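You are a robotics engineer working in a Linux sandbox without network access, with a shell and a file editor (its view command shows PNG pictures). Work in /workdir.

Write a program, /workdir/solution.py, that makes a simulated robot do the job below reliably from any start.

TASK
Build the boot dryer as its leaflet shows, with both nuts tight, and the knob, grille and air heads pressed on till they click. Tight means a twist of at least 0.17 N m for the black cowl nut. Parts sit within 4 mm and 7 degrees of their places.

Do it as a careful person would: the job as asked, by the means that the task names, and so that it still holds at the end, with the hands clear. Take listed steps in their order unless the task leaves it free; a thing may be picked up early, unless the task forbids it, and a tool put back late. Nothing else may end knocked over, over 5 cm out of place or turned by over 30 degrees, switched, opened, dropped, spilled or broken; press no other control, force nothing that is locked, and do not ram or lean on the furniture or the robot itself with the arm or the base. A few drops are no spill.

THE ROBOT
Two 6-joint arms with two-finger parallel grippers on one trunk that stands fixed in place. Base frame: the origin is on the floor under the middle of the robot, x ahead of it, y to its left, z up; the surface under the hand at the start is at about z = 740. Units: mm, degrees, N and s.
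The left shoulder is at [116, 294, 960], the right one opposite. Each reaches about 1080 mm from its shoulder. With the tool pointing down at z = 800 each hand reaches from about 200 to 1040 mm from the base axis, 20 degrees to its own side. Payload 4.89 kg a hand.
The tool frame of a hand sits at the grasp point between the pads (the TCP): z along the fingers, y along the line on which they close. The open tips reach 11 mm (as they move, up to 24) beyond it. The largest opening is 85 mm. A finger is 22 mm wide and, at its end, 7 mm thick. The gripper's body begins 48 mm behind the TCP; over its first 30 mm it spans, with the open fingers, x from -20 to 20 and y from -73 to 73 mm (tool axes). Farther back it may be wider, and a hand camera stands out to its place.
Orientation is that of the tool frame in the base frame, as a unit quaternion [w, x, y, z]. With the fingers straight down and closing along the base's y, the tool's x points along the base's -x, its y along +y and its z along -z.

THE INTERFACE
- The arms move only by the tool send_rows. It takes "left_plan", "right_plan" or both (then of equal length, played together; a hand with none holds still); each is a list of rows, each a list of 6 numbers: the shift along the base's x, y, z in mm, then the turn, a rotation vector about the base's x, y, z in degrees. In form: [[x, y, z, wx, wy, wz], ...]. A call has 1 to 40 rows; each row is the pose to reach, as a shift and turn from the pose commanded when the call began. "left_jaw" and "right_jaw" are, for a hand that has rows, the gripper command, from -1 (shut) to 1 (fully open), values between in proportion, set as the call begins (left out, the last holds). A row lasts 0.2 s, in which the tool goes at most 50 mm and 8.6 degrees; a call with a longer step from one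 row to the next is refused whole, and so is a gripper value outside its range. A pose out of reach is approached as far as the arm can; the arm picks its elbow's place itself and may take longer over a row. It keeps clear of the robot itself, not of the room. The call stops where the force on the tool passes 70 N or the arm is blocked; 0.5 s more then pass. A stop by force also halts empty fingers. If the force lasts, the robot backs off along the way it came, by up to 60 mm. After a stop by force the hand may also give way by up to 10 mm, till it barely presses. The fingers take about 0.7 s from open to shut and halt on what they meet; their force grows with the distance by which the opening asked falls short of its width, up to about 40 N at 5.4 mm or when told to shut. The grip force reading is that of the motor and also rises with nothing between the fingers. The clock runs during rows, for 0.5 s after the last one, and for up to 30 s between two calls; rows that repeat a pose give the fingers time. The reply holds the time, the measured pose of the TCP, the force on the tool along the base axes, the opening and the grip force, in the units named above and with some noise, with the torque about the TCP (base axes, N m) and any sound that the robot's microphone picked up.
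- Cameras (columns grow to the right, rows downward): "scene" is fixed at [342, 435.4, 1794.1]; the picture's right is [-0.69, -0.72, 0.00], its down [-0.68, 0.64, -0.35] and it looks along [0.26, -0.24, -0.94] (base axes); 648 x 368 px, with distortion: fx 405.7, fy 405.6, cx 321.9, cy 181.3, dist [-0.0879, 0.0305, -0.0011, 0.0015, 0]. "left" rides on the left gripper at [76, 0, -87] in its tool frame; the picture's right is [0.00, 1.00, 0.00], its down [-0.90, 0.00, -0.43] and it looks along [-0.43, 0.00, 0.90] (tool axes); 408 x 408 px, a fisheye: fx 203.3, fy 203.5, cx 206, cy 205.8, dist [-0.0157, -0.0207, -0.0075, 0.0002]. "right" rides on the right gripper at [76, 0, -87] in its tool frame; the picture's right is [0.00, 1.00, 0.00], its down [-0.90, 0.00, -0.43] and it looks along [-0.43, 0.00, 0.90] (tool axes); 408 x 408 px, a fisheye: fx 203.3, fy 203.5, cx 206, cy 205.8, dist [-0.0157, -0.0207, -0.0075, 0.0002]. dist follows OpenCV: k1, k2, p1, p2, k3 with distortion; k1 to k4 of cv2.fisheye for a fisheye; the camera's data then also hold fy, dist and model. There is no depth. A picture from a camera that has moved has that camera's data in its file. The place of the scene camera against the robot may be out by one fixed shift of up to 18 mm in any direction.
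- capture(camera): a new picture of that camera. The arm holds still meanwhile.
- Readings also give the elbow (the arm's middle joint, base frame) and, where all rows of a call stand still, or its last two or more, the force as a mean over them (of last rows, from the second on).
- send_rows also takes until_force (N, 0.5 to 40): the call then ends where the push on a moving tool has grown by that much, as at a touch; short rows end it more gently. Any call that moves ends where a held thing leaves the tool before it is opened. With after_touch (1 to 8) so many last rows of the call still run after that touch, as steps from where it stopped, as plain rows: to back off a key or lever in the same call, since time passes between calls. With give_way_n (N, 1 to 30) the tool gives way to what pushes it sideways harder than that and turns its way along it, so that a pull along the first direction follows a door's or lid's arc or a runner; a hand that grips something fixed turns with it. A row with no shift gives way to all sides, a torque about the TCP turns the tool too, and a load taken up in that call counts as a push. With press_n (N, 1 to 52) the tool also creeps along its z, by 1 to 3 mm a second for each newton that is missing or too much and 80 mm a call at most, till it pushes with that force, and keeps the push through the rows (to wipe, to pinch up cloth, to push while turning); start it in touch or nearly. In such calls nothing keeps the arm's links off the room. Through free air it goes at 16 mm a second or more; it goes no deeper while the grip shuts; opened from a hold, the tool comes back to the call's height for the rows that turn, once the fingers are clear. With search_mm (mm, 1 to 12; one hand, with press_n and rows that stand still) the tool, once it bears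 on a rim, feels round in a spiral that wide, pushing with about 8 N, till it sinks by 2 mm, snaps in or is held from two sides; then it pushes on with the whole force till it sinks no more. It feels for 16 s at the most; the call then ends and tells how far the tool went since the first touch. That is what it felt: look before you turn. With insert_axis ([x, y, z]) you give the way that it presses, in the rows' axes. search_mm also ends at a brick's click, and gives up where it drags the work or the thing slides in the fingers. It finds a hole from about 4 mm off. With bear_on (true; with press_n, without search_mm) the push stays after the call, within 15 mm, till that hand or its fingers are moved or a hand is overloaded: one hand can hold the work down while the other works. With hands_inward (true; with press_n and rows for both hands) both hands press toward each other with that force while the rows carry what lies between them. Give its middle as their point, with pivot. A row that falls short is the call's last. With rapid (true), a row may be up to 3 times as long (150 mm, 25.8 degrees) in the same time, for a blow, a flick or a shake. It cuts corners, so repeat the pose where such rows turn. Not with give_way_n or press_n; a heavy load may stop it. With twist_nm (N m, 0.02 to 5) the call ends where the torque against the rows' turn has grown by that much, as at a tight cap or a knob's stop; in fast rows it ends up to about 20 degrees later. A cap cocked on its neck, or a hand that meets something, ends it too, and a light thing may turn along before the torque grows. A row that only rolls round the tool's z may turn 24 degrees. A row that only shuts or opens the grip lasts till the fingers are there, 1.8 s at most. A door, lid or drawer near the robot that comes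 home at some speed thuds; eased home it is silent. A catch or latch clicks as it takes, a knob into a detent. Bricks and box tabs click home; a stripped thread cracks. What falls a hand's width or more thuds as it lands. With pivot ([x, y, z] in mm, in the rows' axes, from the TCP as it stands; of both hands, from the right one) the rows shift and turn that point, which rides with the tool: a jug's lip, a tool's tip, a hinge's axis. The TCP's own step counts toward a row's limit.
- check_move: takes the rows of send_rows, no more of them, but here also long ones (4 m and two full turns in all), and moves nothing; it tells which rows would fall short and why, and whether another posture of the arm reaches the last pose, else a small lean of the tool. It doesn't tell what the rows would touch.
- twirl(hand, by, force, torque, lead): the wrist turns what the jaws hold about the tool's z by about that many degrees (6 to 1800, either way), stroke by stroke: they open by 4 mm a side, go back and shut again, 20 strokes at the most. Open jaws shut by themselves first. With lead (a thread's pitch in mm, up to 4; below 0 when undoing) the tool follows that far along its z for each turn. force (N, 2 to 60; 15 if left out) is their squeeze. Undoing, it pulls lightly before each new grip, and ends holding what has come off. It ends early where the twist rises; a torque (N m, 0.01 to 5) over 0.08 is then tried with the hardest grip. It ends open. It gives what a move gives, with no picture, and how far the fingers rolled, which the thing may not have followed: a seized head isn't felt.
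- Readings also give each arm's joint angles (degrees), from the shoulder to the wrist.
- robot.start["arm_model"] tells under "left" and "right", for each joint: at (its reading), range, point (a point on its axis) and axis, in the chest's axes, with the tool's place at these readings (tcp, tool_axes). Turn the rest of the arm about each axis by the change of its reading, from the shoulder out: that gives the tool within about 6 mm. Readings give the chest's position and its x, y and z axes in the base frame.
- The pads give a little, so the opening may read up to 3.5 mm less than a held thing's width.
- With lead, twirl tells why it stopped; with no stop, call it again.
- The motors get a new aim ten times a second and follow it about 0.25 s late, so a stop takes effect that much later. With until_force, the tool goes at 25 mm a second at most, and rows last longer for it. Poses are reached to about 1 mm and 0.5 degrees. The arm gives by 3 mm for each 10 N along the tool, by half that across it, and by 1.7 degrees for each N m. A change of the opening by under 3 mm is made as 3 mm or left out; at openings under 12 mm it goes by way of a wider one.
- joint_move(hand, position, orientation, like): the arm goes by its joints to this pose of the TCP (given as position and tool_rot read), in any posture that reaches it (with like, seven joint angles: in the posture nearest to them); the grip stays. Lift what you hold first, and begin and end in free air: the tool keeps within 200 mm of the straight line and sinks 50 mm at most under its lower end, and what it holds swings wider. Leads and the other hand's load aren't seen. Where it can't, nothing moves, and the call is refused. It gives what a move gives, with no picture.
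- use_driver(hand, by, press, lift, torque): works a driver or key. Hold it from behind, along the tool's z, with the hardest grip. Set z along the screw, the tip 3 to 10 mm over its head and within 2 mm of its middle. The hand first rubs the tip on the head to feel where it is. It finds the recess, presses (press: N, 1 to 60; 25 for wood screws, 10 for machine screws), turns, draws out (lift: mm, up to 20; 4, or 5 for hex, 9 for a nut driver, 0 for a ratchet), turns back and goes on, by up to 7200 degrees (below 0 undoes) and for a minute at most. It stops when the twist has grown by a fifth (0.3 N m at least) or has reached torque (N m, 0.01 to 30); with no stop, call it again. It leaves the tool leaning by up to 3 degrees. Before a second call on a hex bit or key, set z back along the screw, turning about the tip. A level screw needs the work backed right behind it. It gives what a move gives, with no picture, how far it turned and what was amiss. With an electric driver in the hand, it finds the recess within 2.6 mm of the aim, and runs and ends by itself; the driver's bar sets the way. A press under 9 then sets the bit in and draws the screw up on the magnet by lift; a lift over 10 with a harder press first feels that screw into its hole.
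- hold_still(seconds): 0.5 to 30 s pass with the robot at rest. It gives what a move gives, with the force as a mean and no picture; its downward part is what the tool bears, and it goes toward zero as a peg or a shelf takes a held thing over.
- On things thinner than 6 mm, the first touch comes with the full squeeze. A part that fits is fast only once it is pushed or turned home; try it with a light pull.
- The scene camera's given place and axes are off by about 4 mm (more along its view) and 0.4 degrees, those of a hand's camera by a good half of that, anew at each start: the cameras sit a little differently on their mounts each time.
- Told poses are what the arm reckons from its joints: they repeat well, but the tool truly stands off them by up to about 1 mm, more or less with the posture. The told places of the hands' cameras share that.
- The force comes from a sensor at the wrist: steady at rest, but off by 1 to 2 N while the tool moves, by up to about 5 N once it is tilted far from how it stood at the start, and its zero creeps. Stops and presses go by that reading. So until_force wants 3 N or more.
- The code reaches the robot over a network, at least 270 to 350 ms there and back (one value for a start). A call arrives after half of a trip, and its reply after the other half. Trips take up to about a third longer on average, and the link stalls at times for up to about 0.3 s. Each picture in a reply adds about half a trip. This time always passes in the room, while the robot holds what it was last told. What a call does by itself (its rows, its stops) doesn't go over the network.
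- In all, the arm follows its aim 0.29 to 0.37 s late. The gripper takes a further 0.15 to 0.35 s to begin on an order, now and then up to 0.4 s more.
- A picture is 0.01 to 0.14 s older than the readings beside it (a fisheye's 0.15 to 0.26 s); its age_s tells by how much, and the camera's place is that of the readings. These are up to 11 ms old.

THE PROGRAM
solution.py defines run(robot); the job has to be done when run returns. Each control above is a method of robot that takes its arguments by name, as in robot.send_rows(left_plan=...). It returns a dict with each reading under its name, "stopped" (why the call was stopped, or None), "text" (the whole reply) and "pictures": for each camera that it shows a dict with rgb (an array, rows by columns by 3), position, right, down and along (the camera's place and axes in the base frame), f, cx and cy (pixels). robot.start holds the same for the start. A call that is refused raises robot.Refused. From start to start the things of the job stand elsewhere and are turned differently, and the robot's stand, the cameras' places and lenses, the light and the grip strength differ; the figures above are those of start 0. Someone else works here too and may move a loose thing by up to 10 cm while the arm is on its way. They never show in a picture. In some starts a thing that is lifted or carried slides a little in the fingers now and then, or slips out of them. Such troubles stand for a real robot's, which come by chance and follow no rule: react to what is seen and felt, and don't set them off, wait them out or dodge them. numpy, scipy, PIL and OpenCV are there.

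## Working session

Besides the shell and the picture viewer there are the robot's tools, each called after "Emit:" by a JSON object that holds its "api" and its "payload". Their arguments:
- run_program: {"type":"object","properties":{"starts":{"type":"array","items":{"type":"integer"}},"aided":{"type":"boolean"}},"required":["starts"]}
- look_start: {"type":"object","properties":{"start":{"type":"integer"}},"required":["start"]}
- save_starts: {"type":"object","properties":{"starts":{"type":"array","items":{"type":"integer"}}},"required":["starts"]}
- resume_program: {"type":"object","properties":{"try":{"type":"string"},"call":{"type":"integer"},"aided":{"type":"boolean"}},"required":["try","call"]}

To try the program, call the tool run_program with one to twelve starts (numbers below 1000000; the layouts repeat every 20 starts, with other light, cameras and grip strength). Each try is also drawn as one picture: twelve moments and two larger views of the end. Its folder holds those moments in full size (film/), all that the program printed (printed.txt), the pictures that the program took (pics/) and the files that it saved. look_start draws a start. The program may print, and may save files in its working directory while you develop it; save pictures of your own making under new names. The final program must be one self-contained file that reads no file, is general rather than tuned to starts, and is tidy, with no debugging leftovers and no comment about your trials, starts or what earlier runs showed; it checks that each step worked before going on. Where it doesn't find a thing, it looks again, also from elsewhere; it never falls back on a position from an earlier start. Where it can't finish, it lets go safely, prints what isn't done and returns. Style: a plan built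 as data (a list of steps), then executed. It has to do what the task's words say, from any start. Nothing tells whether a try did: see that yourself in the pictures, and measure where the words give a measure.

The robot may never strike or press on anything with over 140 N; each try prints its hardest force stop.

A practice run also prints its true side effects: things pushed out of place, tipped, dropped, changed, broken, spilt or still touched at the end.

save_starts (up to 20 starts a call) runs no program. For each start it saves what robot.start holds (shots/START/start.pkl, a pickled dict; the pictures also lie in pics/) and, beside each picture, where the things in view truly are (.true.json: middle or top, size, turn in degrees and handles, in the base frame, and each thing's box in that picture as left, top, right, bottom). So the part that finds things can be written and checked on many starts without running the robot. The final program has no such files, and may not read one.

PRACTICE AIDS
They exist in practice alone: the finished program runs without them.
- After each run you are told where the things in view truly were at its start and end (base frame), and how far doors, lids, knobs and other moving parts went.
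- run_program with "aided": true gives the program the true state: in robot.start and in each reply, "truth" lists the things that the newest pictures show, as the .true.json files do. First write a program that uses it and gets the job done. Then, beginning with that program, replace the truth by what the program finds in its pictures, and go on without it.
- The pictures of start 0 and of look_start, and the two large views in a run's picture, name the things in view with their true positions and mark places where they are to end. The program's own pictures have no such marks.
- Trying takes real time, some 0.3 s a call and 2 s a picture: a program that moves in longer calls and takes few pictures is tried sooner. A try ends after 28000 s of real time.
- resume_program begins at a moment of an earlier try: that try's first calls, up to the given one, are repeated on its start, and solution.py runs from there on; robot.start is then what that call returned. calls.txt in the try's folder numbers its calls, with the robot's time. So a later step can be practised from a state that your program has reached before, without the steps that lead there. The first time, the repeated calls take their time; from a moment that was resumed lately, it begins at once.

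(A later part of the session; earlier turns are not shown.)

View /workdir/runs/030_start304/film.png

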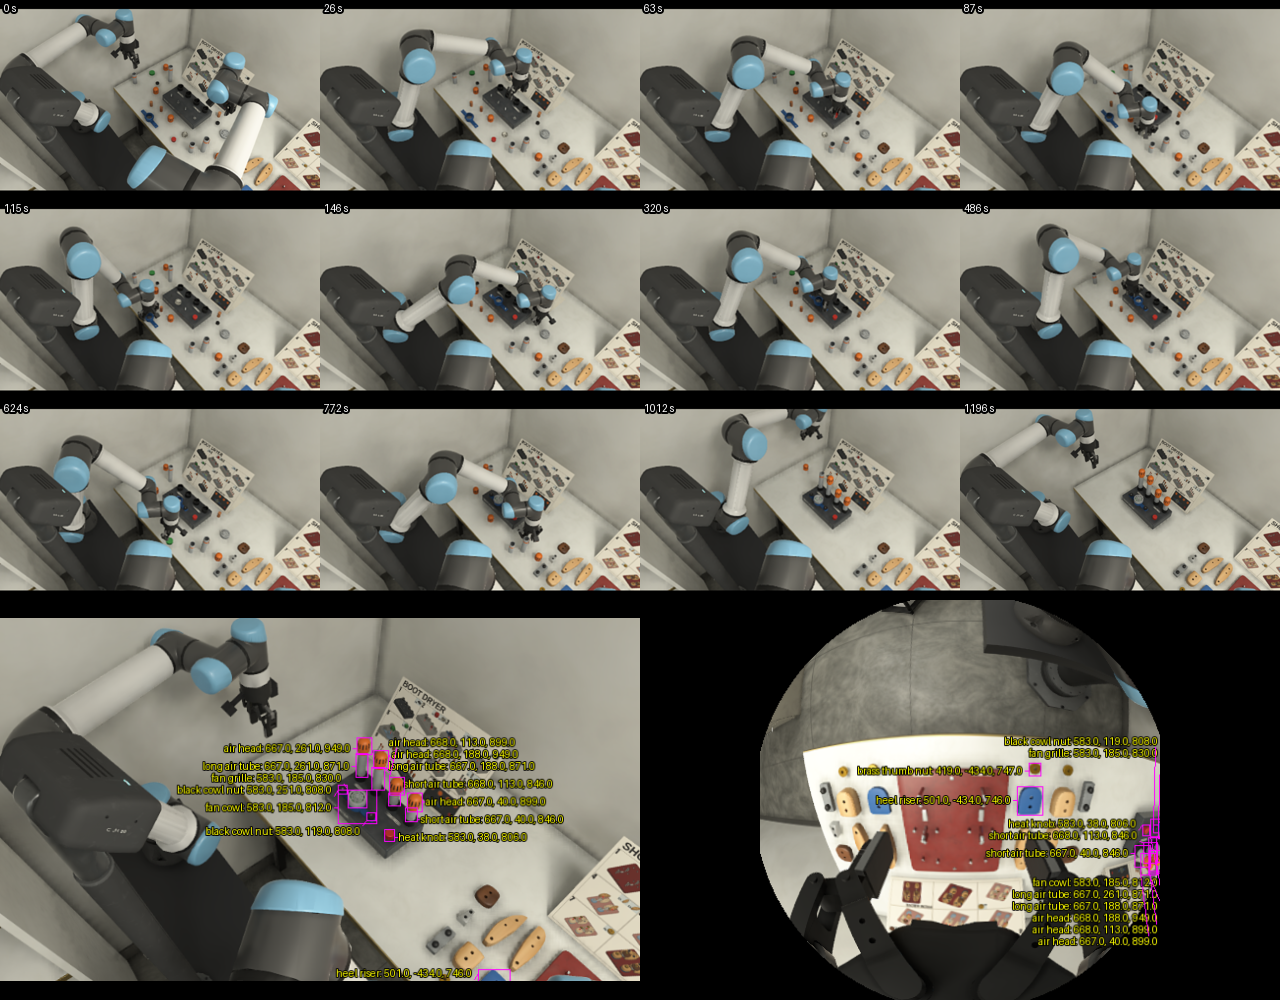

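```bash
cd /workdir && for s in 300 303 304; do echo == $s; cat runs/030_start$s/printed.txt; done; sed -n 420,900p solution.py
```

```text
== 300
Trying again: the fan cowl did not go on.
The boot dryer is built.
== 303
Trying again: the fingers did not get hold of the heat knob.
The boot dryer is built.
== 304
Trying again: the fingers did not get hold of the dust filter.
Trying again: the air head slipped out of the fingers.
The boot dryer is built.
        self.rgb = rgb / np.median(rgb[(least >= low) & (least <= high)], 0)
        self.maps = {}

    def camera(self, mount=None):
        mount = self.arm.mount if mount is None else mount
        return self.told @ Frame(mount[:3], rot(mount[3:]))

    @property
    def eye(self):
        return self.told.out(self.arm.mount[:3])

    def project(self, points, mount=None):
        q = self.camera(mount).into(points)
        r = np.hypot(q[..., 0], q[..., 1]) + 1e-9
        angle = np.minimum(np.arctan2(r, q[..., 2]), 1.3)
        a2, k = angle * angle, self.dist
        bent = angle * (1 + a2 * (k[0] + a2 * (k[1] + a2 * (k[2] + a2 * k[3]))))
        return q[..., :2] * (bent / r)[..., None] * self.focus + self.middle

    def shows(self, points, pixels, blinds=()):
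        """Which points are in the picture and hidden neither by the hand nor by the given solids."""
        seen = np.linalg.norm(pixels - self.middle, axis=-1) < self.size.max() / 2 - 9
        eye = self.eye
        rays = unit(points - eye)
        for solid in (*self.blinds, *blinds):
            way = solid.middle - eye
            tangent = way @ way - solid.size ** 2
            doubt = seen & (rays @ way > (math.sqrt(tangent) if tangent > 0 else -np.inf))
            if doubt.any():
                seen[doubt] = ~solid.hides(eye, points[doubt])
        return seen

    def map(self, name):
        if name not in self.maps:
            self.maps[name] = np.ascontiguousarray(MAPS[name](self), np.float32)
        return self.maps[name]

    def sample(self, name, pixels):
        image = self.map(name)
        flat = pixels.reshape(-1, 2).astype(np.float32)
        rows = np.pad(flat, ((0, 1024 - len(flat) % 1024), (0, 0))).reshape(-1, 1024, 2)
        values = cv2.remap(image, rows, None, cv2.INTER_LINEAR, borderMode=cv2.BORDER_REPLICATE)
        return values.reshape(-1, *image.shape[2:])[:len(flat)].reshape(pixels.shape[:-1] + image.shape[2:])


def blur(image, sigma):
    return cv2.GaussianBlur(image, (0, 0), sigma)


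def ramp(x, zero, one):
    return np.clip((x - zero) / (one - zero), 0, 1)


def tinted(view, hue, spread):
    hsv = view.map("hsv")
    return (ramp(np.abs(wrap(hsv[..., 0] - hue)), spread + 6, spread)
            * ramp(hsv[..., 1], 0.2, 0.36) * ramp(hsv[..., 2], 0.1, 0.18))


def slotted(view):
    slots = cv2.morphologyEx(view.map("light"), cv2.MORPH_BLACKHAT, np.ones((5, 5), np.uint8))
    return ramp(blur(slots, 1.5), 0.012, 0.045) * ramp(view.map("hsv")[..., 1], 0.3, 0.2)


MAPS = {
    "smooth": lambda v: blur(v.rgb ** GAMMA, 0.6) ** (1 / GAMMA),
    "light": lambda v: v.map("smooth").mean(2),
    "hsv": lambda v: cv2.cvtColor(v.map("smooth"), cv2.COLOR_RGB2HSV),
    "dark": lambda v: ramp(v.map("light"), 0.68, 0.42),
    "black": lambda v: v.map("dark") * ramp(np.ptp(v.map("smooth"), axis=2), 0.16, 0.08),
    "red": lambda v: tinted(v, 0, 9),
    "orange": lambda v: tinted(v, 23, 10),
    "green": lambda v: tinted(v, 128, 25),
    "blue": lambda v: tinted(v, 215, 15),
    "slotted": slotted,
    "marked": lambda v: np.maximum(v.map("dark"), ramp(v.map("hsv")[..., 1], 0.15, 0.3)),
}


def mosaic(views, name, xs, ys, z, unseen=0.0, blinds=()):
    """The mean of a map over all views, on a level grid."""
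    points = np.stack(np.meshgrid(xs, ys, [z], indexing="ij"), -1)[:, :, 0]
    total, weight = np.full(points.shape[:2], 1e-3 * unseen), np.full(points.shape[:2], 1e-3)
    for view in views:
        pixels = view.project(points)
        w = view.shows(points, pixels, blinds) * (300 / np.linalg.norm(points - view.eye, axis=-1)) ** 2
        total += w * view.sample(name, pixels)
        weight += w
    return total / weight


def find_pattern(views, dark, light, xs, ys, yaws):
    """Where on the table a pattern of dark and light points fits best: its frame and contrast."""
    cell = xs[1] - xs[0]
    points = np.r_[dark, light]
    weights = np.r_[np.full(len(dark), 1 / len(dark)), np.full(len(light), -1 / len(light))]
    rim = int(np.hypot(points[:, 0], points[:, 1]).max() / cell) + 2
    wide = [a[0] + cell * np.arange(-rim, len(a) + rim) for a in (xs, ys)]
    layers = {z: mosaic(views, "dark", *wide, TABLE + z, 0.5) for z in set(points[:, 2])}
    best = (None, -1.0)
    for yaw in yaws:
        score = np.zeros((len(xs), len(ys)))
        cells = np.round((points @ spin(yaw).T)[:, :2] / cell).astype(int) + rim
        for (i, j), z, weight in zip(cells, points[:, 2], weights):
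            score += weight * layers[z][i:i + len(xs), j:j + len(ys)]
        i, j = np.unravel_index(score.argmax(), score.shape)
        if score[i, j] > best[1]:
            best = (standing(xs[i], ys[j], TABLE, yaw), score[i, j])
    return best


def grid(xs, ys, z):
    return np.array([(x, y, z) for x in xs for y in ys], float)


def border(x, y, z, count):
    xs, ys = np.linspace(-x, x, count), np.linspace(-y, y, 2 * count)
    return np.r_[grid((-x, x), ys, z), grid(xs, (-y, y), z)]


# ------------------------------------------------------------------ fitting shapes to pictures

LIGHT, RED, GREEN, BLUE = np.array([[1, 1, 1], [3, -3, 0], [-3, 3, 0], [-3, 0, 3]]) / 3
SHADE, ORANGE = -LIGHT, -BLUE
MOUNT_SLACK = np.array([3, 3, 3, 0.3, 0.3, 0.3])


@dataclass
class Line:
    """The outline of a convex set of points, as pictures show it.

    It is an "edge" with more of the tone inside, a "border" with more on either side, or a "stripe" of the tone.
    """
    points: np.ndarray
    tone: np.ndarray
    form: str = "edge"
    look: str = None
    faces: object = None
    facing: float = 0.15
    unless: tuple = ()
    weight: float = 1.0

    def trace(self, view, frame, blinds):
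        """The visible samples of the line: in the thing's frame, in the picture, and their outward normals."""
        eye = frame.into(view.eye)
        rays = self.points - eye
        q = rays @ rot(lean_to(unit(rays.mean(0))))
        flat = view.focus[0] * q[:, :2] / np.maximum(q[:, 2:], 1)
        loop = cv2.convexHull(flat.astype(np.float32), returnPoints=False).ravel()
        loop = np.r_[loop, loop[0]]
        run = np.r_[0, np.cumsum(np.linalg.norm(np.diff(flat[loop], axis=0), axis=1))]
        at = np.linspace(0, run[-1], int(np.clip(run[-1] / 2.5, 12, 120)), endpoint=False)
        at = (at + np.array([[0], [-1], [1]])) % run[-1]
        points = np.stack([np.interp(at, run, c) for c in self.points[loop].T], -1)
        pixels = view.project(frame.out(points))
        normals = unit(pixels[2] - pixels[1])[:, ::-1] * (1, -1)
        points, pixels = points[0], pixels[0]
        seen = view.shows(frame.out(points), pixels, blinds)
        if self.faces is not None:
            seen &= (self.faces(points) * unit(eye - points)).sum(1) > self.facing
        for solid in self.unless:
            seen &= ~solid.hides(eye, 2 * points - eye)
        return points[seen], pixels[seen], normals[seen], seen.mean()

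    def search(self, view, pixels, normals, reach):
        """How far out along each normal the line shows best, and how strongly."""
        steps = np.arange(-reach - 3, reach + 3.1, 0.5)
        colours = view.sample("smooth", pixels[:, None] + steps[:, None] * normals[:, None])
        tones = colours @ self.tone
        if self.form == "stripe":
            answer = tones[:, 4:-4] - (tones[:, :-8] + tones[:, 8:]) / 2
        else:
            answer = tones[:, 2:-6] - tones[:, 6:-2]
        if self.form == "border":
            answer = np.abs(answer)
        peaks = answer[:, 2:-2] * ((answer[:, 2:-2] >= answer[:, 1:-3]) & (answer[:, 2:-2] >= answer[:, 3:-1]))
        best = (peaks * (1 - 0.4 * (steps[6:-6] / reach) ** 2)).argmax(1)
        rows, near = np.arange(len(pixels))[:, None], best[:, None] + np.arange(13)
        if self.form == "stripe":
            profile = tones[rows, near][:, 3:-3]
            profile = profile - profile.min(1, keepdims=True)
        else:
            light = colours[rows, near] ** GAMMA
            profile = ((light[:, 2:-4] - light[:, 4:-2]) * (light[:, 3] - light[:, 9])[:, None]).sum(2)
        crest = np.maximum(profile - 0.6 * profile.max(1, keepdims=True), 0) + 1e-12
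        return (crest * steps[near[:, 3:-3]]).sum(1) / crest.sum(1), np.maximum(peaks[rows[:, 0], best], 0)


def upward(points):
    return UP


def downward(points):
    return -UP


def sideways(points):
    return unit(points * (1, 1, 0))


def ring(radius, z, at=(0, 0)):
    angles = np.linspace(0, 2 * np.pi, 48, endpoint=False)
    return np.c_[at[0] + radius * np.cos(angles), at[1] + radius * np.sin(angles), np.full(48, z)]


def lathe(*profile):
    return np.concatenate([ring(*p) for p in profile])


def sightings(views, lines, frame, reach, blinds):
    """For each view and line: the samples, where the picture shows them, their normals and their weights."""
    for view in views:
        for line in lines:
            points, pixels, normals, _ = line.trace(view, frame, blinds)
            if len(points):
                offsets, strength = line.search(view, pixels, normals, reach)
                weights = line.weight * ramp(strength, 0.015, 0.08)
                yield view, points, pixels + offsets[:, None] * normals, normals, weights


def fit(views, lines, frame, slack, reaches=(5, 3, 2, 1.5), blinds=(), pivot=None, learner=None):
    """Shifts and turns a thing by about the slack, in the pivot's axes, till its lines meet the pictures.

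    The mount of the learner's camera is fitted along with it.
    """
    pivot = pivot or Frame(frame.origin)
    start, mount = pivot.inverse() @ frame, learner.mount if learner else np.zeros(6)
    slack = np.r_[slack, MOUNT_SLACK * bool(learner)]
    free = np.flatnonzero(slack)
    state = np.r_[np.zeros(6), mount]

    def moved(x):
        return pivot @ Frame(x[:3], rot(x[3:6])) @ start

    def misses(x, seen):
        return np.concatenate([((view.project(moved(x).out(points), x[6:] if view.arm is learner else None)
                                 - found) * normals).sum(1) for view, points, found, normals, _ in seen])

    for reach in reaches:
        seen = list(sightings(views, lines, moved(state), reach, blinds))
        if not seen:
            break
        miss, weights = misses(state, seen), np.concatenate([s[4] for s in seen])
        rates = np.stack([misses(state + 0.1 * np.eye(12)[k], seen) - miss for k in free], 1) / 0.1
        pull, step = slack[free] ** -2.0, np.zeros(len(free))
        for scale in reach * np.array([2, 1, 0.5, 0.3, 0.2, 0.2]):
            w = weights / (1 + ((miss + rates @ step) / scale) ** 2)
            step = -np.linalg.solve(rates.T * w @ rates + np.diag(pull), rates.T @ (w * miss) + pull * state[free])
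        state[free] += step
        if learner:
            learner.mount = state[6:].copy()
    return moved(state)


def match(views, lines, frame, blinds=(), reach=1.5):
    """How well the pictures bear out a thing in this frame, from 0 to 1, and how much of it they show."""
    good = shown = 1e-6
    for view in views:
        nearness = min(1, 300 / np.linalg.norm(frame.origin - view.eye)) ** 2
        for line in lines:
            _, pixels, normals, share = line.trace(view, frame, blinds)
            if len(pixels):
                offsets, strength = line.search(view, pixels, normals, reach + 1)
                marks = ramp(strength, 0.015, 0.06) * ramp(np.abs(offsets), 1.2 * reach, 0.5 * reach)
                if line.look:
                    marks *= view.sample(line.look, pixels - 2.5 * normals)
                good += nearness * share * line.weight * marks.mean()
                shown += nearness * share * line.weight
    return good / (shown + 0.02), shown / sum(line.weight for line in lines if line.faces is not downward)
# ------------------------------------------------------------------ the dryer

DECK = 55.0
SOCKETS = [(44.8, y) for y in (-110.8, -36.9, 36.9, 110.8)]
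SHAFT, SPINDLE = (-39.8, -111.8), (-39.9, 35.2)
STUDS = [(-39.9, -29.8), (-39.9, 100.2)]
HERE = Frame(np.zeros(3))

BASE_LINES = [
    Line(np.concatenate([ring(3, 52.5, p) for p in grid((-76.6, 76.6), (-141.5, 141.5), 0)]), SHADE,
         unless=tuple(post(HERE, 22, DECK, 84, p) for p in SOCKETS)),
    Line(ring(8.9, 57.7, SHAFT), LIGHT), Line(ring(5.9, 57.7, SPINDLE), LIGHT),
    *(Line(ring(16, 82.3, p), SHADE, weight=0.4) for p in SOCKETS)]


def block(x, y, bottom, top):
    return np.r_[grid((-x, x), (-y, y), bottom), grid((-x, x), (-y, y), top)]


def face(radius, z, tone, facing=0.3, **more):
    """A circle that is seen from the top of a part."""
    return Line(ring(radius, z), tone, faces=upward, facing=facing, **more)


def underside(radius, tone, **more):
    """A circle that is seen from the foot of a part."""
    return Line(ring(radius, 0), tone, faces=downward, facing=0.3, **more)


@dataclass(eq=False)
class Kind:
    """A kind of part. Its frame stands in the middle of its foot; tips is where the finger tips go.

    Standing, it shows a patch of its look from above; band is the height of an orange band round it.
    """
    name: str
    count: int
    radius: float
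    height: float
    tips: float
    look: str
    patch: float
    lines: list
    arms: float = 0.0
    band: float = 0.0
    reversible: bool = False
    lines_in_hand: list = None

    @property
    def opening(self):
        return 2 * self.radius + 12

    @property
    def sign(self):
        """The look that tells the part however it lies."""
        return "orange" if self.band else self.look

    @property
    def mark(self):
        """The point on the axis round which that sign shows."""
        return UP * (self.band or self.height / 2)

    @property
    def slopes(self):
        """The slopes of its axis at which to let go of it on the table; aslant on an arm, it tips onto its foot."""
        return (0, 30, 60, 90, 180) if self.arms else (0, 90, 180)

    @property
    def tries(self):
        """Shifts and turns from which to start a fit, round the place where the part's look shows."""
        if self.arms:
            return [(0, 0, yaw) for yaw in range(0, 180, 12)]
        return grid(range(-24, 25, 6), range(-24, 25, 6), 0) if self.look == "slotted" else [(0, 0, 0)]

    def marked_at(self, point, axes):
        return Part(self, Frame(point - axes @ self.mark, axes))

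    def attitudes(self, slopes):
        """The axes of the part for all its headings at these slopes; on its side, a part rolls onto one of its arms."""
        for slope in slopes:
            if slope % 180 == 0:
                yaws, rolls = range(0, 180, 12) if self.arms else (0,), (0,)
            else:
                yaws, rolls = range(0, 360, 12 if self.band or self.arms else 30), (-13, 13) if self.arms else (0,)
            yield from (spin(yaw) @ rot([slope, 0, 0]) @ spin(roll) for yaw in yaws for roll in rolls)


def tube(name, height):
    band = [Line(ring(15, height - z), ORANGE, "border", faces=sideways, weight=0.6) for z in (17, 25.4)]
    return Kind(name, 2, 15, height, height - 28, "black", 11,
                [face(11.9, height, SHADE, look="black"), underside(11.9, SHADE), *band,
                 Line(lathe((14.9, 0), (14.9, height - 2), (13.3, height)), LIGHT, "border", weight=0.4)],
                band=height - 21.2)


KNOB = Kind("heat knob", 1, 14, 18, 5, "red", 13,
            [Line(lathe((13, 0), (14.1, 1.5), (14.1, 16.5), (13.4, 18)), RED, look="red"), underside(3.7, SHADE)])
WHEEL = Kind("fan wheel", 1, 19, 14, 3, "slotted", 17,
             [face(3.3, 14, SHADE), face(7.2, 14, LIGHT), Line(ring(18.7, 0), LIGHT, "border", faces=sideways),
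              underside(3, SHADE), underside(18.7, LIGHT, form="border")])
COWL = Kind("fan cowl", 1, 29, 34, 13, "blue", 28,
            [Line(lathe((24.7, 0), (28.9, 21), (28.9, 24.8), (24.9, 34)), BLUE, look="blue",
                  unless=(Solid(HERE, (-79, -12, 0), (79, 12, 7)),)),
             Line(block(77.7, 10.7, 0, 6.5), BLUE, look="blue", unless=(post(HERE, 30, 0, 34),)),
             face(21.1, 34, SHADE, weight=0.3)], arms=78)
NUT_OUTLINE = Line(lathe((7.3, 0), (12.3, 5.2), (12.3, 14)), LIGHT, "border", look="black")
NUT = Kind("cowl nut", 2, 12.5, 14, 3, "black", 11,
           [face(3.2, 14, SHADE, look="black"), underside(3.2, SHADE, look="black"), NUT_OUTLINE],
           lines_in_hand=[face(3.2, 14, LIGHT, form="border"), NUT_OUTLINE])
FILTER = Kind("dust filter", 1, 20.5, 16, 8, "green", 19,
              [Line(lathe((20.2, 0), (20.2, 16)), GREEN, look="green")], reversible=True)
GRILLE = Kind("fan grille", 1, 29, 18, 5, "slotted", 24,
              [*(face(r, 18, SHADE, 0.5, form="stripe", weight=w) for r, w in ((7.7, 0.4), (13.6, 0.7), (20.1, 1.5))),
               underside(25.3, SHADE, weight=2), Line(lathe((28.7, 0), (28.7, 18)), LIGHT, "border", weight=0.4)])
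CARTRIDGE = Kind("cedar cartridge", 4, 10, 42, 32, "orange", 9,
                 [Line(lathe((9.6, 0), (10, 1.5), (10, 40.5), (9.3, 42)), ORANGE, look="orange")], reversible=True)
SHORT_TUBE, LONG_TUBE = tube("short air tube", 90), tube("long air tube", 140)
HEAD = Kind("air head", 4, 19.5, 44, 8, "orange", 17,
            [Line(lathe((19.1, 0), (19.4, 4), (19.4, 29), (17.6, 36.5), (12.6, 42), (5.2, 43.8)),
                  ORANGE, look="orange"),
             underside(16.3, SHADE, weight=0.5)])
KINDS = [LONG_TUBE, SHORT_TUBE, HEAD, CARTRIDGE, COWL, FILTER, KNOB, WHEEL, GRILLE, NUT]

SHEET = Frame(np.zeros(3), rot([0, -58, 0]))
LEAFLET_DARK = SHEET.out(np.r_[grid((28, 50), np.linspace(-180, -72, 6), 0), grid((40,), (10, 25, 40), 0)])
LEAFLET_LIGHT = SHEET.out(np.r_[grid((10,), np.linspace(-180, -72, 4), 0), grid((28, 50, 75), (-197, -50, -25, 80), 0)])
LEAFLET_LINES = [Line(SHEET.out(grid((19, 87), (-188, -64), 0)), SHADE)]


@dataclass(eq=False)
class Part:
    """A part, where it is, the step that put it on, whether it clicked then, and the way it was last dragged."""
    kind: Kind
    frame: Frame
    step: "Step" = None
    clicked: bool = False
    dragged: tuple = (0, 0, 0)

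    @property
    def middle(self):
        return self.frame.out([0, 0, self.kind.height / 2])

    @property
    def mark(self):
        return self.frame.out(self.kind.mark)

    @property
    def axis(self):
        return self.frame.axes[:, 2]

    @property
    def lying(self):
        return 45 < self.frame.tilt < 135

    def reversed(self):
        return Part(self.kind, self.frame @ Frame(UP * self.kind.height, rot([180, 0, 0])))

    def width(self, across):
        """The opening at which fingers that close along this line meet the part."""
        return self.kind.height if abs(self.axis @ across) > 0.7 else 2 * self.kind.radius

    def hindmost(self, way):
        """How far back the part reaches against a direction."""
        kind, (x, y, z) = self.kind, np.abs(way @ self.frame.axes)
        body = self.middle @ way - z * kind.height / 2 - math.hypot(x, y) * kind.radius
        return min(body, self.frame.origin @ way - x * kind.arms)

    def solids(self):
        kind = self.kind
        bar = [Solid(self.frame, (-kind.arms, -11, 0), (kind.arms, 11, 6.5))] if kind.arms else []
        return [post(self.frame, kind.radius, 0, kind.height), *bar]

    def balls(self):
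        kind = self.kind
        points = lathe(*((kind.radius, z) for z in np.linspace(0, kind.height, 4)))[::4]
        if kind.arms:
            points = np.r_[points, grid(np.linspace(-kind.arms, kind.arms, 11), (-11, 11), 0)]
        return placed(self.frame, np.c_[points, np.zeros(len(points))])


def resting(part, place, slope):
    """The part turned as little as brings its axis to this slope, and laid with its middle over a place."""
    axes = place.axes.T @ part.frame.axes
    lean = lean_to(axes[:, 2])
    axes = rot(slope * unit(lean) - lean) @ axes
    frame = Frame(-axes[:, 2] * part.kind.height / 2, axes)
    frame.origin[2] -= Part(part.kind, frame).hindmost(UP)
    return Part(part.kind, place @ frame)


@dataclass(eq=False)
class Step:
    """A part and its place on the base: the height of its foot when home, and how it is fastened.

    The part meets its place at the depth above that height, and a light push leaves it short of it.
    """
    kind: Kind
    at: tuple
    height: float
    depth: float
    short: float = 0.0
    fasten: str = ""

    @property
    def lean(self):
        """How far the hand may lean while it puts the part on."""
        return 30 if self.kind.height > 30 else 22.5 if self.kind is NUT else 15


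# ------------------------------------------------------------------ what is known of the table

CELL = 4.0
```

Emit:
{"api": "run_program", "payload": {"starts": [310,311,312,313,314,315,316,317,318,319]}}

```text
start 310: the program ran to its end; ended at 1093 s after 433 calls; force stops 0; side effects: none; picture: runs/031_start310/film.png
truly, at the start (base frame, mm): fan wheel middle [613.0, -166.0, 747.0], turned -3.0 degrees; fan cowl middle [269.0, 274.0, 757.0], turned 107.0 degrees; dust filter middle [360.0, 96.0, 748.0], turned 2.0 degrees; cedar cartridge middle [410.0, 237.0, 761.0], turned -26.0 degrees; long air tube middle [506.0, 389.0, 810.0], turned -86.0 degrees; cedar cartridge middle [313.0, 53.0, 761.0], turned -78.0 degrees; long air tube middle [335.0, -140.0, 810.0], turned 136.0 degrees; cedar cartridge middle [395.0, 145.0, 761.0], turned -2.0 degrees; short air tube middle [639.0, 504.0, 785.0], turned -65.0 degrees; cedar cartridge middle [303.0, -14.0, 761.0], turned -151.0 degrees; short air tube middle [514.0, -89.0, 785.0], turned 6.0 degrees; fan grille middle [369.0, -29.0, 749.0], turned -89.0 degrees; heat knob middle [494.0, 513.0, 749.0], turned -47.0 degrees; black cowl nut middle [303.0, 504.0, 747.0], turned 167.0 degrees; black cowl nut middle [352.0, 206.0, 747.0], turned 145.0 degrees; air head middle [378.0, 393.0, 762.0], turned 163.0 degrees
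truly, at the end (base frame, mm): fan cowl middle [483.0, 185.0, 812.0], turned 90.0 degrees; long air tube middle [567.0, 262.0, 871.0], turned -86.0 degrees; long air tube middle [568.0, 187.0, 871.0], turned 135.0 degrees; short air tube middle [568.0, 114.0, 846.0], turned -59.0 degrees; short air tube middle [568.0, 40.0, 846.0], turned 7.0 degrees; fan grille middle [483.0, 185.0, 830.0], turned -81.0 degrees; heat knob middle [483.0, 38.0, 806.0], turned -29.0 degrees; black cowl nut middle [483.0, 251.0, 808.0], turned 148.0 degrees; black cowl nut middle [483.0, 119.0, 808.0], turned 116.0 degrees; air head middle [568.0, 40.0, 899.0], turned 149.0 degrees; air head middle [568.0, 114.0, 899.0], turned 73.0 degrees; air head middle [567.0, 262.0, 949.0], turned -90.0 degrees; air head middle [568.0, 187.0, 949.0], turned 126.0 degrees; boot dryer base middle [523.0, 150.0, 780.0], turned -90.0 degrees; heel riser middle [401.0, -434.0, 746.0], turned -90.0 degrees; brass thumb nut middle [319.0, -434.0, 747.0], turned 90.0 degrees
Trying again: the cedar cartridge slipped out of the fingers.
The boot dryer is built.

start 311: the program ran to its end; ended at 972 s after 387 calls; force stops 0; side effects: none; picture: runs/031_start311/film.png
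truly, at the start (base frame, mm): fan wheel middle [371.0, -146.0, 747.0], turned 115.0 degrees; fan cowl middle [430.0, 190.0, 757.0], turned -83.0 degrees; dust filter middle [415.0, 52.0, 748.0], turned 51.0 degrees; cedar cartridge middle [347.0, 392.0, 761.0], turned -70.0 degrees; long air tube middle [519.0, 462.0, 810.0], turned 147.0 degrees; cedar cartridge middle [348.0, 69.0, 761.0], turned -164.0 degrees; long air tube middle [488.0, -85.0, 810.0], turned 145.0 degrees; cedar cartridge middle [450.0, 405.0, 761.0], turned -61.0 degrees; short air tube middle [633.0, 453.0, 785.0], turned -137.0 degrees; cedar cartridge middle [707.0, 206.0, 761.0], turned -130.0 degrees; short air tube middle [451.0, -18.0, 785.0], turned 78.0 degrees; fan grille middle [659.0, -21.0, 749.0], turned -3.0 degrees; heat knob middle [395.0, 349.0, 749.0], turned -16.0 degrees; black cowl nut middle [662.0, 395.0, 747.0], turned -38.0 degrees; black cowl nut middle [526.0, -142.0, 747.0], turned -138.0 degrees; air head middle [696.0, 524.0, 762.0], turned -165.0 degrees
truly, at the end (base frame, mm): fan cowl middle [533.0, 235.0, 812.0], turned -90.0 degrees; dust filter middle [533.0, 236.0, 826.0], turned 51.0 degrees; long air tube middle [617.0, 237.0, 871.0], turned 147.0 degrees; long air tube middle [617.0, 312.0, 871.0], turned 147.0 degrees; short air tube middle [617.0, 90.0, 846.0], turned -138.0 degrees; short air tube middle [618.0, 164.0, 846.0], turned 78.0 degrees; fan grille middle [533.0, 235.0, 830.0], turned -4.0 degrees; heat knob middle [533.0, 89.0, 806.0], turned -15.0 degrees; black cowl nut middle [533.0, 170.0, 808.0], turned -66.0 degrees; black cowl nut middle [533.0, 302.0, 808.0], turned -163.0 degrees; air head middle [617.0, 312.0, 949.0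], turned -165.0 degrees; air head middle [618.0, 164.0, 899.0], turned 63.0 degrees; air head middle [617.0, 90.0, 899.0], turned 79.0 degrees; air head middle [617.0, 237.0, 949.0], turned 152.0 degrees; heel riser middle [451.0, -756.0, 746.0], turned -90.0 degrees; boot dryer base middle [573.0, 201.0, 780.0], turned -90.0 degrees
The boot dryer is built.

start 312: the program ran to its end; ended at 1034 s after 395 calls; force stops 0; side effects: none; picture: runs/031_start312/film.png
truly, at the start (base frame, mm): fan wheel middle [400.0, -67.0, 747.0], turned -148.0 degrees; fan cowl middle [360.0, 148.0, 757.0], turned -143.0 degrees; dust filter middle [360.0, 294.0, 748.0], turned -7.0 degrees; cedar cartridge middle [488.0, 517.0, 761.0], turned -19.0 degrees; long air tube middle [592.0, 368.0, 810.0], turned 137.0 degrees; cedar cartridge middle [697.0, 126.0, 761.0], turned 0.0 degrees; long air tube middle [539.0, -70.0, 810.0], turned -169.0 degrees; cedar cartridge middle [440.0, 336.0, 761.0], turned 14.0 degrees; short air tube middle [370.0, 362.0, 785.0], turned 52.0 degrees; cedar cartridge middle [619.0, -167.0, 761.0], turned -153.0 degrees; short air tube middle [614.0, -99.0, 785.0], turned -73.0 degrees; fan grille middle [374.0, -159.0, 749.0], turned 114.0 degrees; heat knob middle [649.0, 453.0, 749.0], turned 39.0 degrees; black cowl nut middle [642.0, 379.0, 747.0], turned -85.0 degrees; black cowl nut middle [478.0, -133.0, 747.0], turned 73.0 degrees; air head middle [527.0, 368.0, 762.0], turned 35.0 degrees
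truly, at the end (base frame, mm): fan cowl middle [532.0, 186.0, 812.0], turned -90.0 degrees; dust filter middle [532.0, 186.0, 826.0], turned -7.0 degrees; long air tube middle [616.0, 262.0, 871.0], turned 137.0 degrees; long air tube middle [617.0, 188.0, 871.0], turned -169.0 degrees; short air tube middle [617.0, 40.0, 846.0], turned 51.0 degrees; short air tube middle [617.0, 114.0, 846.0], turned -73.0 degrees; fan grille middle [532.0, 186.0, 830.0], turned 114.0 degrees; heat knob middle [533.0, 39.0, 806.0], turned 23.0 degrees; black cowl nut middle [532.0, 252.0, 808.0], turned -115.0 degrees; black cowl nut middle [532.0, 120.0, 808.0], turned 47.0 degrees; air head middle [617.0, 114.0, 899.0], turned 36.0 degrees; air head middle [617.0, 262.0, 949.0], turned -56.0 degrees; air head middle [617.0, 40.0, 899.0], turned -36.0 degrees; air head middle [617.0, 188.0, 949.0], turned -12.0 degrees; brass thumb nut middle [369.0, -434.0, 747.0], turned 90.0 degrees; heel riser middle [451.0, -434.0, 746.0], turned -90.0 degrees
The boot dryer is built.

start 313: the program ran to its end; ended at 1090 s after 433 calls; force stops 0; side effects: none; picture: runs/031_start313/film.png
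truly, at the start (base frame, mm): fan wheel middle [512.0, -58.0, 747.0], turned -140.0 degrees; fan cowl middle [368.0, 135.0, 757.0], turned -89.0 degrees; dust filter middle [369.0, 286.0, 748.0], turned 20.0 degrees; cedar cartridge middle [324.0, 382.0, 761.0], turned 34.0 degrees; long air tube middle [439.0, 437.0, 810.0], turned 57.0 degrees; cedar cartridge middle [293.0, 81.0, 761.0], turned -35.0 degrees; long air tube middle [605.0, -114.0, 810.0], turned 55.0 degrees; cedar cartridge middle [292.0, 488.0, 761.0], turned 113.0 degrees; short air tube middle [696.0, 452.0, 785.0], turned -173.0 degrees; cedar cartridge middle [296.0, 36.0, 761.0], turned 164.0 degrees; short air tube middle [446.0, -19.0, 785.0], turned -90.0 degrees; fan grille middle [421.0, -149.0, 749.0], turned 12.0 degrees; heat knob middle [420.0, 546.0, 749.0], turned 52.0 degrees; black cowl nut middle [540.0, 597.0, 747.0], turned -159.0 degrees; black cowl nut middle [502.0, 22.0, 747.0], turned -143.0 degrees; air head middle [314.0, 539.0, 762.0], turned -3.0 degrees
truly, at the end (base frame, mm): fan cowl middle [483.0, 235.0, 812.0], turned -89.0 degrees; dust filter middle [483.0, 236.0, 826.0], turned 19.0 degrees; long air tube middle [568.0, 237.0, 871.0], turned 56.0 degrees; long air tube middle [568.0, 312.0, 871.0], turned 56.0 degrees; short air tube middle [568.0, 164.0, 846.0], turned -173.0 degrees; short air tube middle [568.0, 90.0, 846.0], turned -90.0 degrees; fan grille middle [483.0, 235.0, 830.0], turned 11.0 degrees; heat knob middle [484.0, 89.0, 806.0], turned 52.0 degrees; black cowl nut middle [483.0, 302.0, 808.0], turned 178.0 degrees; black cowl nut middle [483.0, 170.0, 808.0], turned -167.0 degrees; air head middle [568.0, 312.0, 949.0], turned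 -3.0 degrees; air head middle [568.0, 164.0, 899.0], turned 24.0 degrees; air head middle [568.0, 90.0, 899.0], turned -156.0 degrees; air head middle [568.0, 237.0, 949.0], turned 9.0 degrees; boot dryer base middle [523.0, 201.0, 780.0], turned -90.0 degrees; heel riser middle [401.0, -756.0, 746.0], turned -90.0 degrees
The boot dryer is built.

start 314: the program ran to its end; ended at 999 s after 385 calls; force stops 0; side effects: none; picture: runs/031_start314/film.png
truly, at the start (base frame, mm): fan wheel middle [784.0, -37.0, 747.0], turned 34.0 degrees; fan cowl middle [401.0, 216.0, 757.0], turned -113.0 degrees; dust filter middle [437.0, 392.0, 748.0], turned -102.0 degrees; cedar cartridge middle [360.0, 480.0, 761.0], turned 156.0 degrees; long air tube middle [428.0, 530.0, 810.0], turned 180.0 degrees; cedar cartridge middle [701.0, -49.0, 761.0], turned -56.0 degrees; long air tube middle [517.0, -62.0, 810.0], turned 177.0 degrees; cedar cartridge middle [679.0, 482.0, 761.0], turned -98.0 degrees; short air tube middle [443.0, 454.0, 785.0], turned -162.0 degrees; cedar cartridge middle [623.0, -128.0, 761.0], turned 100.0 degrees; short air tube middle [445.0, -156.0, 785.0], turned -48.0 degrees; fan grille middle [403.0, 83.0, 749.0], turned -167.0 degrees; heat knob middle [501.0, 483.0, 749.0], turned -92.0 degrees; black cowl nut middle [568.0, 566.0, 747.0], turned 169.0 degrees; black cowl nut middle [445.0, -15.0, 747.0], turned -109.0 degrees; air head middle [349.0, 376.0, 762.0], turned -31.0 degrees
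truly, at the end (base frame, mm): fan cowl middle [534.0, 235.0, 812.0], turned -90.0 degrees; dust filter middle [534.0, 236.0, 826.0], turned -100.0 degrees; long air tube middle [618.0, 311.0, 871.0], turned 179.0 degrees; long air tube middle [618.0, 238.0, 871.0], turned 177.0 degrees; short air tube middle [618.0, 90.0, 846.0], turned -161.0 degrees; short air tube middle [618.0, 164.0, 846.0], turned -48.0 degrees; fan grille middle [534.0, 235.0, 830.0], turned -166.0 degrees; heat knob middle [533.0, 88.0, 806.0], turned -93.0 degrees; black cowl nut middle [533.0, 301.0, 808.0], turned 145.0 degrees; black cowl nut middle [533.0, 169.0, 808.0], turned -135.0 degrees; air head middle [618.0, 311.0, 949.0], turned -31.0 degrees; air head middle [618.0, 90.0, 899.0], turned 132.0 degrees; air head middle [618.0, 238.0, 949.0], turned -94.0 degrees; air head middle [618.0, 164.0, 899.0], turned 144.0 degrees; heel riser middle [451.0, -756.0, 746.0], turned -90.0 degrees; boot dryer base middle [573.0, 200.0, 780.0], turned -90.0 degrees
The boot dryer is built.

start 315: the program ran to its end; ended at 1032 s after 396 calls; force stops 0; side effects: none; picture: runs/031_start315/film.png
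truly, at the start (base frame, mm): fan wheel middle [563.0, -73.0, 747.0], turned 137.0 degrees; fan cowl middle [472.0, 290.0, 757.0], turned -56.0 degrees; dust filter middle [531.0, 508.0, 748.0], turned 176.0 degrees; cedar cartridge middle [435.0, 476.0, 761.0], turned -76.0 degrees; long air tube middle [625.0, 569.0, 810.0], turned 107.0 degrees; cedar cartridge middle [696.0, -96.0, 761.0], turned 74.0 degrees; long air tube middle [588.0, 34.0, 810.0], turned 95.0 degrees; cedar cartridge middle [599.0, 485.0, 761.0], turned 111.0 degrees; short air tube middle [851.0, 457.0, 785.0], turned -153.0 degrees; cedar cartridge middle [543.0, 112.0, 761.0], turned -133.0 degrees; short air tube middle [537.0, 6.0, 785.0], turned 107.0 degrees; fan grille middle [461.0, 46.0, 749.0], turned 17.0 degrees; heat knob middle [525.0, 417.0, 749.0], turned 31.0 degrees; black cowl nut middle [542.0, 590.0, 747.0], turned -7.0 degrees; black cowl nut middle [807.0, -99.0, 747.0], turned -61.0 degrees; air head middle [712.0, 447.0, 762.0], turned 47.0 degrees
truly, at the end (base frame, mm): fan cowl middle [634.0, 284.0, 812.0], turned -90.0 degrees; dust filter middle [634.0, 285.0, 826.0], turned 177.0 degrees; long air tube middle [719.0, 361.0, 871.0], turned 108.0 degrees; long air tube middle [718.0, 288.0, 871.0], turned 95.0 degrees; short air tube middle [718.0, 213.0, 846.0], turned -153.0 degrees; short air tube middle [719.0, 139.0, 846.0], turned 105.0 degrees; fan grille middle [634.0, 284.0, 830.0], turned 16.0 degrees; heat knob middle [634.0, 138.0, 806.0], turned 36.0 degrees; black cowl nut middle [633.0, 351.0, 808.0], turned -34.0 degrees; black cowl nut middle [633.0, 219.0, 808.0], turned -82.0 degrees; air head middle [718.0, 288.0, 949.0], turned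 47.0 degrees; air head middle [719.0, 139.0, 899.0], turned -75.0 degrees; air head middle [718.0, 361.0, 949.0], turned -83.0 degrees; air head middle [718.0, 213.0, 899.0], turned 132.0 degrees; heel riser middle [551.0, -706.0, 746.0], turned -90.0 degrees; heel block middle [551.0, -795.0, 757.0], turned -90.0 degrees
The boot dryer is built.

start 316: the program ran to its end; ended at 1032 s after 393 calls; force stops 0; side effects: none; picture: runs/031_start316/film.png
truly, at the start (base frame, mm): fan wheel middle [393.0, 11.0, 747.0], turned 165.0 degrees; fan cowl middle [369.0, 184.0, 757.0], turned 127.0 degrees; dust filter middle [432.0, 352.0, 748.0], turned -24.0 degrees; cedar cartridge middle [727.0, 574.0, 761.0], turned -173.0 degrees; long air tube middle [582.0, 394.0, 810.0], turned -157.0 degrees; cedar cartridge middle [513.0, -95.0, 761.0], turned -84.0 degrees; long air tube middle [647.0, -100.0, 810.0], turned 15.0 degrees; cedar cartridge middle [464.0, 440.0, 761.0], turned -11.0 degrees; short air tube middle [433.0, 498.0, 785.0], turned 15.0 degrees; cedar cartridge middle [452.0, -86.0, 761.0], turned -70.0 degrees; short air tube middle [573.0, -122.0, 785.0], turned -33.0 degrees; fan grille middle [497.0, -19.0, 749.0], turned 15.0 degrees; heat knob middle [358.0, 545.0, 749.0], turned -17.0 degrees; black cowl nut middle [511.0, 475.0, 747.0], turned -26.0 degrees; black cowl nut middle [399.0, -45.0, 747.0], turned -21.0 degrees; air head middle [485.0, 563.0, 762.0], turned 144.0 degrees
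truly, at the end (base frame, mm): fan cowl middle [533.0, 234.0, 812.0], turned 90.0 degrees; long air tube middle [618.0, 311.0, 871.0], turned -157.0 degrees; long air tube middle [618.0, 237.0, 871.0], turned 15.0 degrees; short air tube middle [618.0, 89.0, 846.0], turned 15.0 degrees; short air tube middle [618.0, 163.0, 846.0], turned -30.0 degrees; fan grille middle [533.0, 234.0, 830.0], turned 15.0 degrees; heat knob middle [533.0, 88.0, 806.0], turned -14.0 degrees; black cowl nut middle [533.0, 169.0, 808.0], turned -53.0 degrees; black cowl nut middle [533.0, 301.0, 808.0], turned -47.0 degrees; air head middle [617.0, 311.0, 949.0], turned 144.0 degrees; air head middle [618.0, 89.0, 899.0], turned 38.0 degrees; air head middle [618.0, 237.0, 949.0], turned -176.0 degrees; air head middle [618.0, 163.0, 899.0], turned 38.0 degrees; heel riser middle [451.0, -756.0, 746.0], turned -90.0 degrees; brass thumb nut middle [369.0, -384.0, 747.0], turned 90.0 degrees; heel riser middle [451.0, -384.0, 746.0], turned -90.0 degrees
The boot dryer is built.

start 317: the program ran to its end; ended at 1016 s after 389 calls; force stops 0; side effects: none; picture: runs/031_start317/film.png
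truly, at the start (base frame, mm): fan wheel middle [583.0, -62.0, 747.0], turned -89.0 degrees; fan cowl middle [531.0, 227.0, 757.0], turned -88.0 degrees; dust filter middle [733.0, 364.0, 748.0], turned 91.0 degrees; cedar cartridge middle [444.0, 297.0, 761.0], turned 128.0 degrees; long air tube middle [457.0, 236.0, 810.0], turned -79.0 degrees; cedar cartridge middle [449.0, -21.0, 761.0], turned -120.0 degrees; long air tube middle [868.0, -109.0, 810.0], turned -124.0 degrees; cedar cartridge middle [709.0, 442.0, 761.0], turned 1.0 degrees; short air tube middle [509.0, 359.0, 785.0], turned 38.0 degrees; cedar cartridge middle [612.0, -118.0, 761.0], turned 144.0 degrees; short air tube middle [471.0, -198.0, 785.0], turned -33.0 degrees; fan grille middle [514.0, 13.0, 749.0], turned 92.0 degrees; heat knob middle [620.0, 371.0, 749.0], turned 21.0 degrees; black cowl nut middle [579.0, 476.0, 747.0], turned -116.0 degrees; black cowl nut middle [710.0, -40.0, 747.0], turned 114.0 degrees; air head middle [455.0, 464.0, 762.0], turned 17.0 degrees
truly, at the end (base frame, mm): fan cowl middle [633.0, 185.0, 812.0], turned -90.0 degrees; long air tube middle [718.0, 187.0, 871.0], turned -79.0 degrees; long air tube middle [717.0, 261.0, 871.0], turned -109.0 degrees; short air tube middle [718.0, 40.0, 846.0], turned 39.0 degrees; short air tube middle [718.0, 114.0, 846.0], turned -33.0 degrees; fan grille middle [633.0, 185.0, 830.0], turned 92.0 degrees; heat knob middle [633.0, 38.0, 806.0], turned 16.0 degrees; black cowl nut middle [633.0, 251.0, 808.0], turned -138.0 degrees; black cowl nut middle [633.0, 119.0, 808.0], turned 89.0 degrees; air head middle [718.0, 187.0, 949.0], turned 18.0 degrees; air head middle [718.0, 114.0, 899.0], turned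 -75.0 degrees; air head middle [717.0, 261.0, 949.0], turned 176.0 degrees; air head middle [718.0, 40.0, 899.0], turned 89.0 degrees; boot dryer base middle [673.0, 150.0, 780.0], turned -90.0 degrees; dryer leaflet middle [955.0, 161.0, 873.0], turned -95.0 degrees; brass thumb nut middle [469.0, -434.0, 747.0], turned 90.0 degrees
The boot dryer is built.

start 318: the program ran to its end; ended at 1156 s after 450 calls; force stops 0; side effects: none; picture: runs/031_start318/film.png
truly, at the start (base frame, mm): fan wheel middle [442.0, 74.0, 747.0], turned 98.0 degrees; fan cowl middle [532.0, 138.0, 757.0], turned -83.0 degrees; dust filter middle [447.0, 259.0, 748.0], turned 114.0 degrees; cedar cartridge middle [526.0, 302.0, 761.0], turned -175.0 degrees; long air tube middle [532.0, 543.0, 810.0], turned 98.0 degrees; cedar cartridge middle [512.0, 251.0, 761.0], turned -42.0 degrees; long air tube middle [657.0, -82.0, 810.0], turned 153.0 degrees; cedar cartridge middle [785.0, 378.0, 761.0], turned -6.0 degrees; short air tube middle [787.0, 500.0, 785.0], turned -41.0 degrees; cedar cartridge middle [791.0, 16.0, 761.0], turned 95.0 degrees; short air tube middle [757.0, -46.0, 785.0], turned 51.0 degrees; fan grille middle [567.0, -68.0, 749.0], turned -9.0 degrees; heat knob middle [598.0, 536.0, 749.0], turned 13.0 degrees; black cowl nut middle [687.0, 583.0, 747.0], turned 62.0 degrees; black cowl nut middle [804.0, 158.0, 747.0], turned 105.0 degrees; air head middle [520.0, 447.0, 762.0], turned 79.0 degrees
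truly, at the end (base frame, mm): fan cowl middle [633.0, 285.0, 812.0], turned -90.0 degrees; dust filter middle [633.0, 286.0, 826.0], turned 115.0 degrees; long air tube middle [718.0, 287.0, 871.0], turned 98.0 degrees; long air tube middle [717.0, 362.0, 871.0], turned 152.0 degrees; short air tube middle [718.0, 139.0, 846.0], turned -41.0 degrees; short air tube middle [718.0, 214.0, 846.0], turned 50.0 degrees; fan grille middle [633.0, 285.0, 830.0], turned -8.0 degrees; heat knob middle [633.0, 139.0, 806.0], turned 15.0 degrees; black cowl nut middle [633.0, 352.0, 808.0], turned 1.0 degrees; black cowl nut middle [633.0, 220.0, 808.0], turned 68.0 degrees; air head middle [718.0, 287.0, 949.0], turned 79.0 degrees; air head middle [718.0, 139.0, 899.0], turned 34.0 degrees; air head middle [717.0, 362.0, 949.0], turned -165.0 degrees; air head middle [718.0, 214.0, 899.0], turned 132.0 degrees; heel riser middle [551.0, -706.0, 746.0], turned -90.0 degrees; heel block middle [551.0, -795.0, 757.0], turned -90.0 degrees
Trying again: the cowl nut slipped out of the fingers.
The boot dryer is built.

start 319: the program ran to its end; ended at 1026 s after 397 calls; force stops 0; side effects: none; picture: runs/031_start319/film.png
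truly, at the start (base frame, mm): fan wheel middle [703.0, -34.0, 747.0], turned 129.0 degrees; fan cowl middle [470.0, -103.0, 757.0], turned -4.0 degrees; dust filter middle [536.0, 360.0, 748.0], turned 24.0 degrees; cedar cartridge middle [682.0, 389.0, 761.0], turned 79.0 degrees; long air tube middle [703.0, 463.0, 810.0], turned 19.0 degrees; cedar cartridge middle [604.0, -168.0, 761.0], turned -164.0 degrees; long air tube middle [788.0, 228.0, 810.0], turned -58.0 degrees; cedar cartridge middle [482.0, 284.0, 761.0], turned 36.0 degrees; short air tube middle [685.0, 542.0, 785.0], turned -175.0 degrees; cedar cartridge middle [753.0, -127.0, 761.0], turned 30.0 degrees; short air tube middle [545.0, 152.0, 785.0], turned -88.0 degrees; fan grille middle [508.0, 51.0, 749.0], turned 142.0 degrees; heat knob middle [470.0, 568.0, 749.0], turned 48.0 degrees; black cowl nut middle [510.0, 230.0, 747.0], turned 93.0 degrees; black cowl nut middle [805.0, -63.0, 747.0], turned 68.0 degrees; air head middle [763.0, 496.0, 762.0], turned -12.0 degrees
truly, at the end (base frame, mm): fan cowl middle [633.0, 236.0, 812.0], turned -89.0 degrees; dust filter middle [633.0, 236.0, 826.0], turned 23.0 degrees; long air tube middle [718.0, 311.0, 871.0], turned 19.0 degrees; long air tube middle [718.0, 237.0, 871.0], turned -59.0 degrees; short air tube middle [718.0, 163.0, 846.0], turned -178.0 degrees; short air tube middle [718.0, 89.0, 846.0], turned -89.0 degrees; fan grille middle [633.0, 236.0, 830.0], turned 146.0 degrees; heat knob middle [633.0, 88.0, 806.0], turned 54.0 degrees; black cowl nut middle [633.0, 169.0, 808.0], turned 69.0 degrees; black cowl nut middle [633.0, 301.0, 808.0], turned 56.0 degrees; air head middle [718.0, 311.0, 949.0], turned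 -12.0 degrees; air head middle [718.0, 237.0, 949.0], turned 5.0 degrees; air head middle [718.0, 89.0, 899.0], turned -67.0 degrees; air head middle [718.0, 163.0, 899.0], turned 71.0 degrees; brass thumb nut middle [469.0, -384.0, 747.0], turned 90.0 degrees; heel riser middle [551.0, -756.0, 746.0], turned -90.0 degrees
The boot dryer is built.
```

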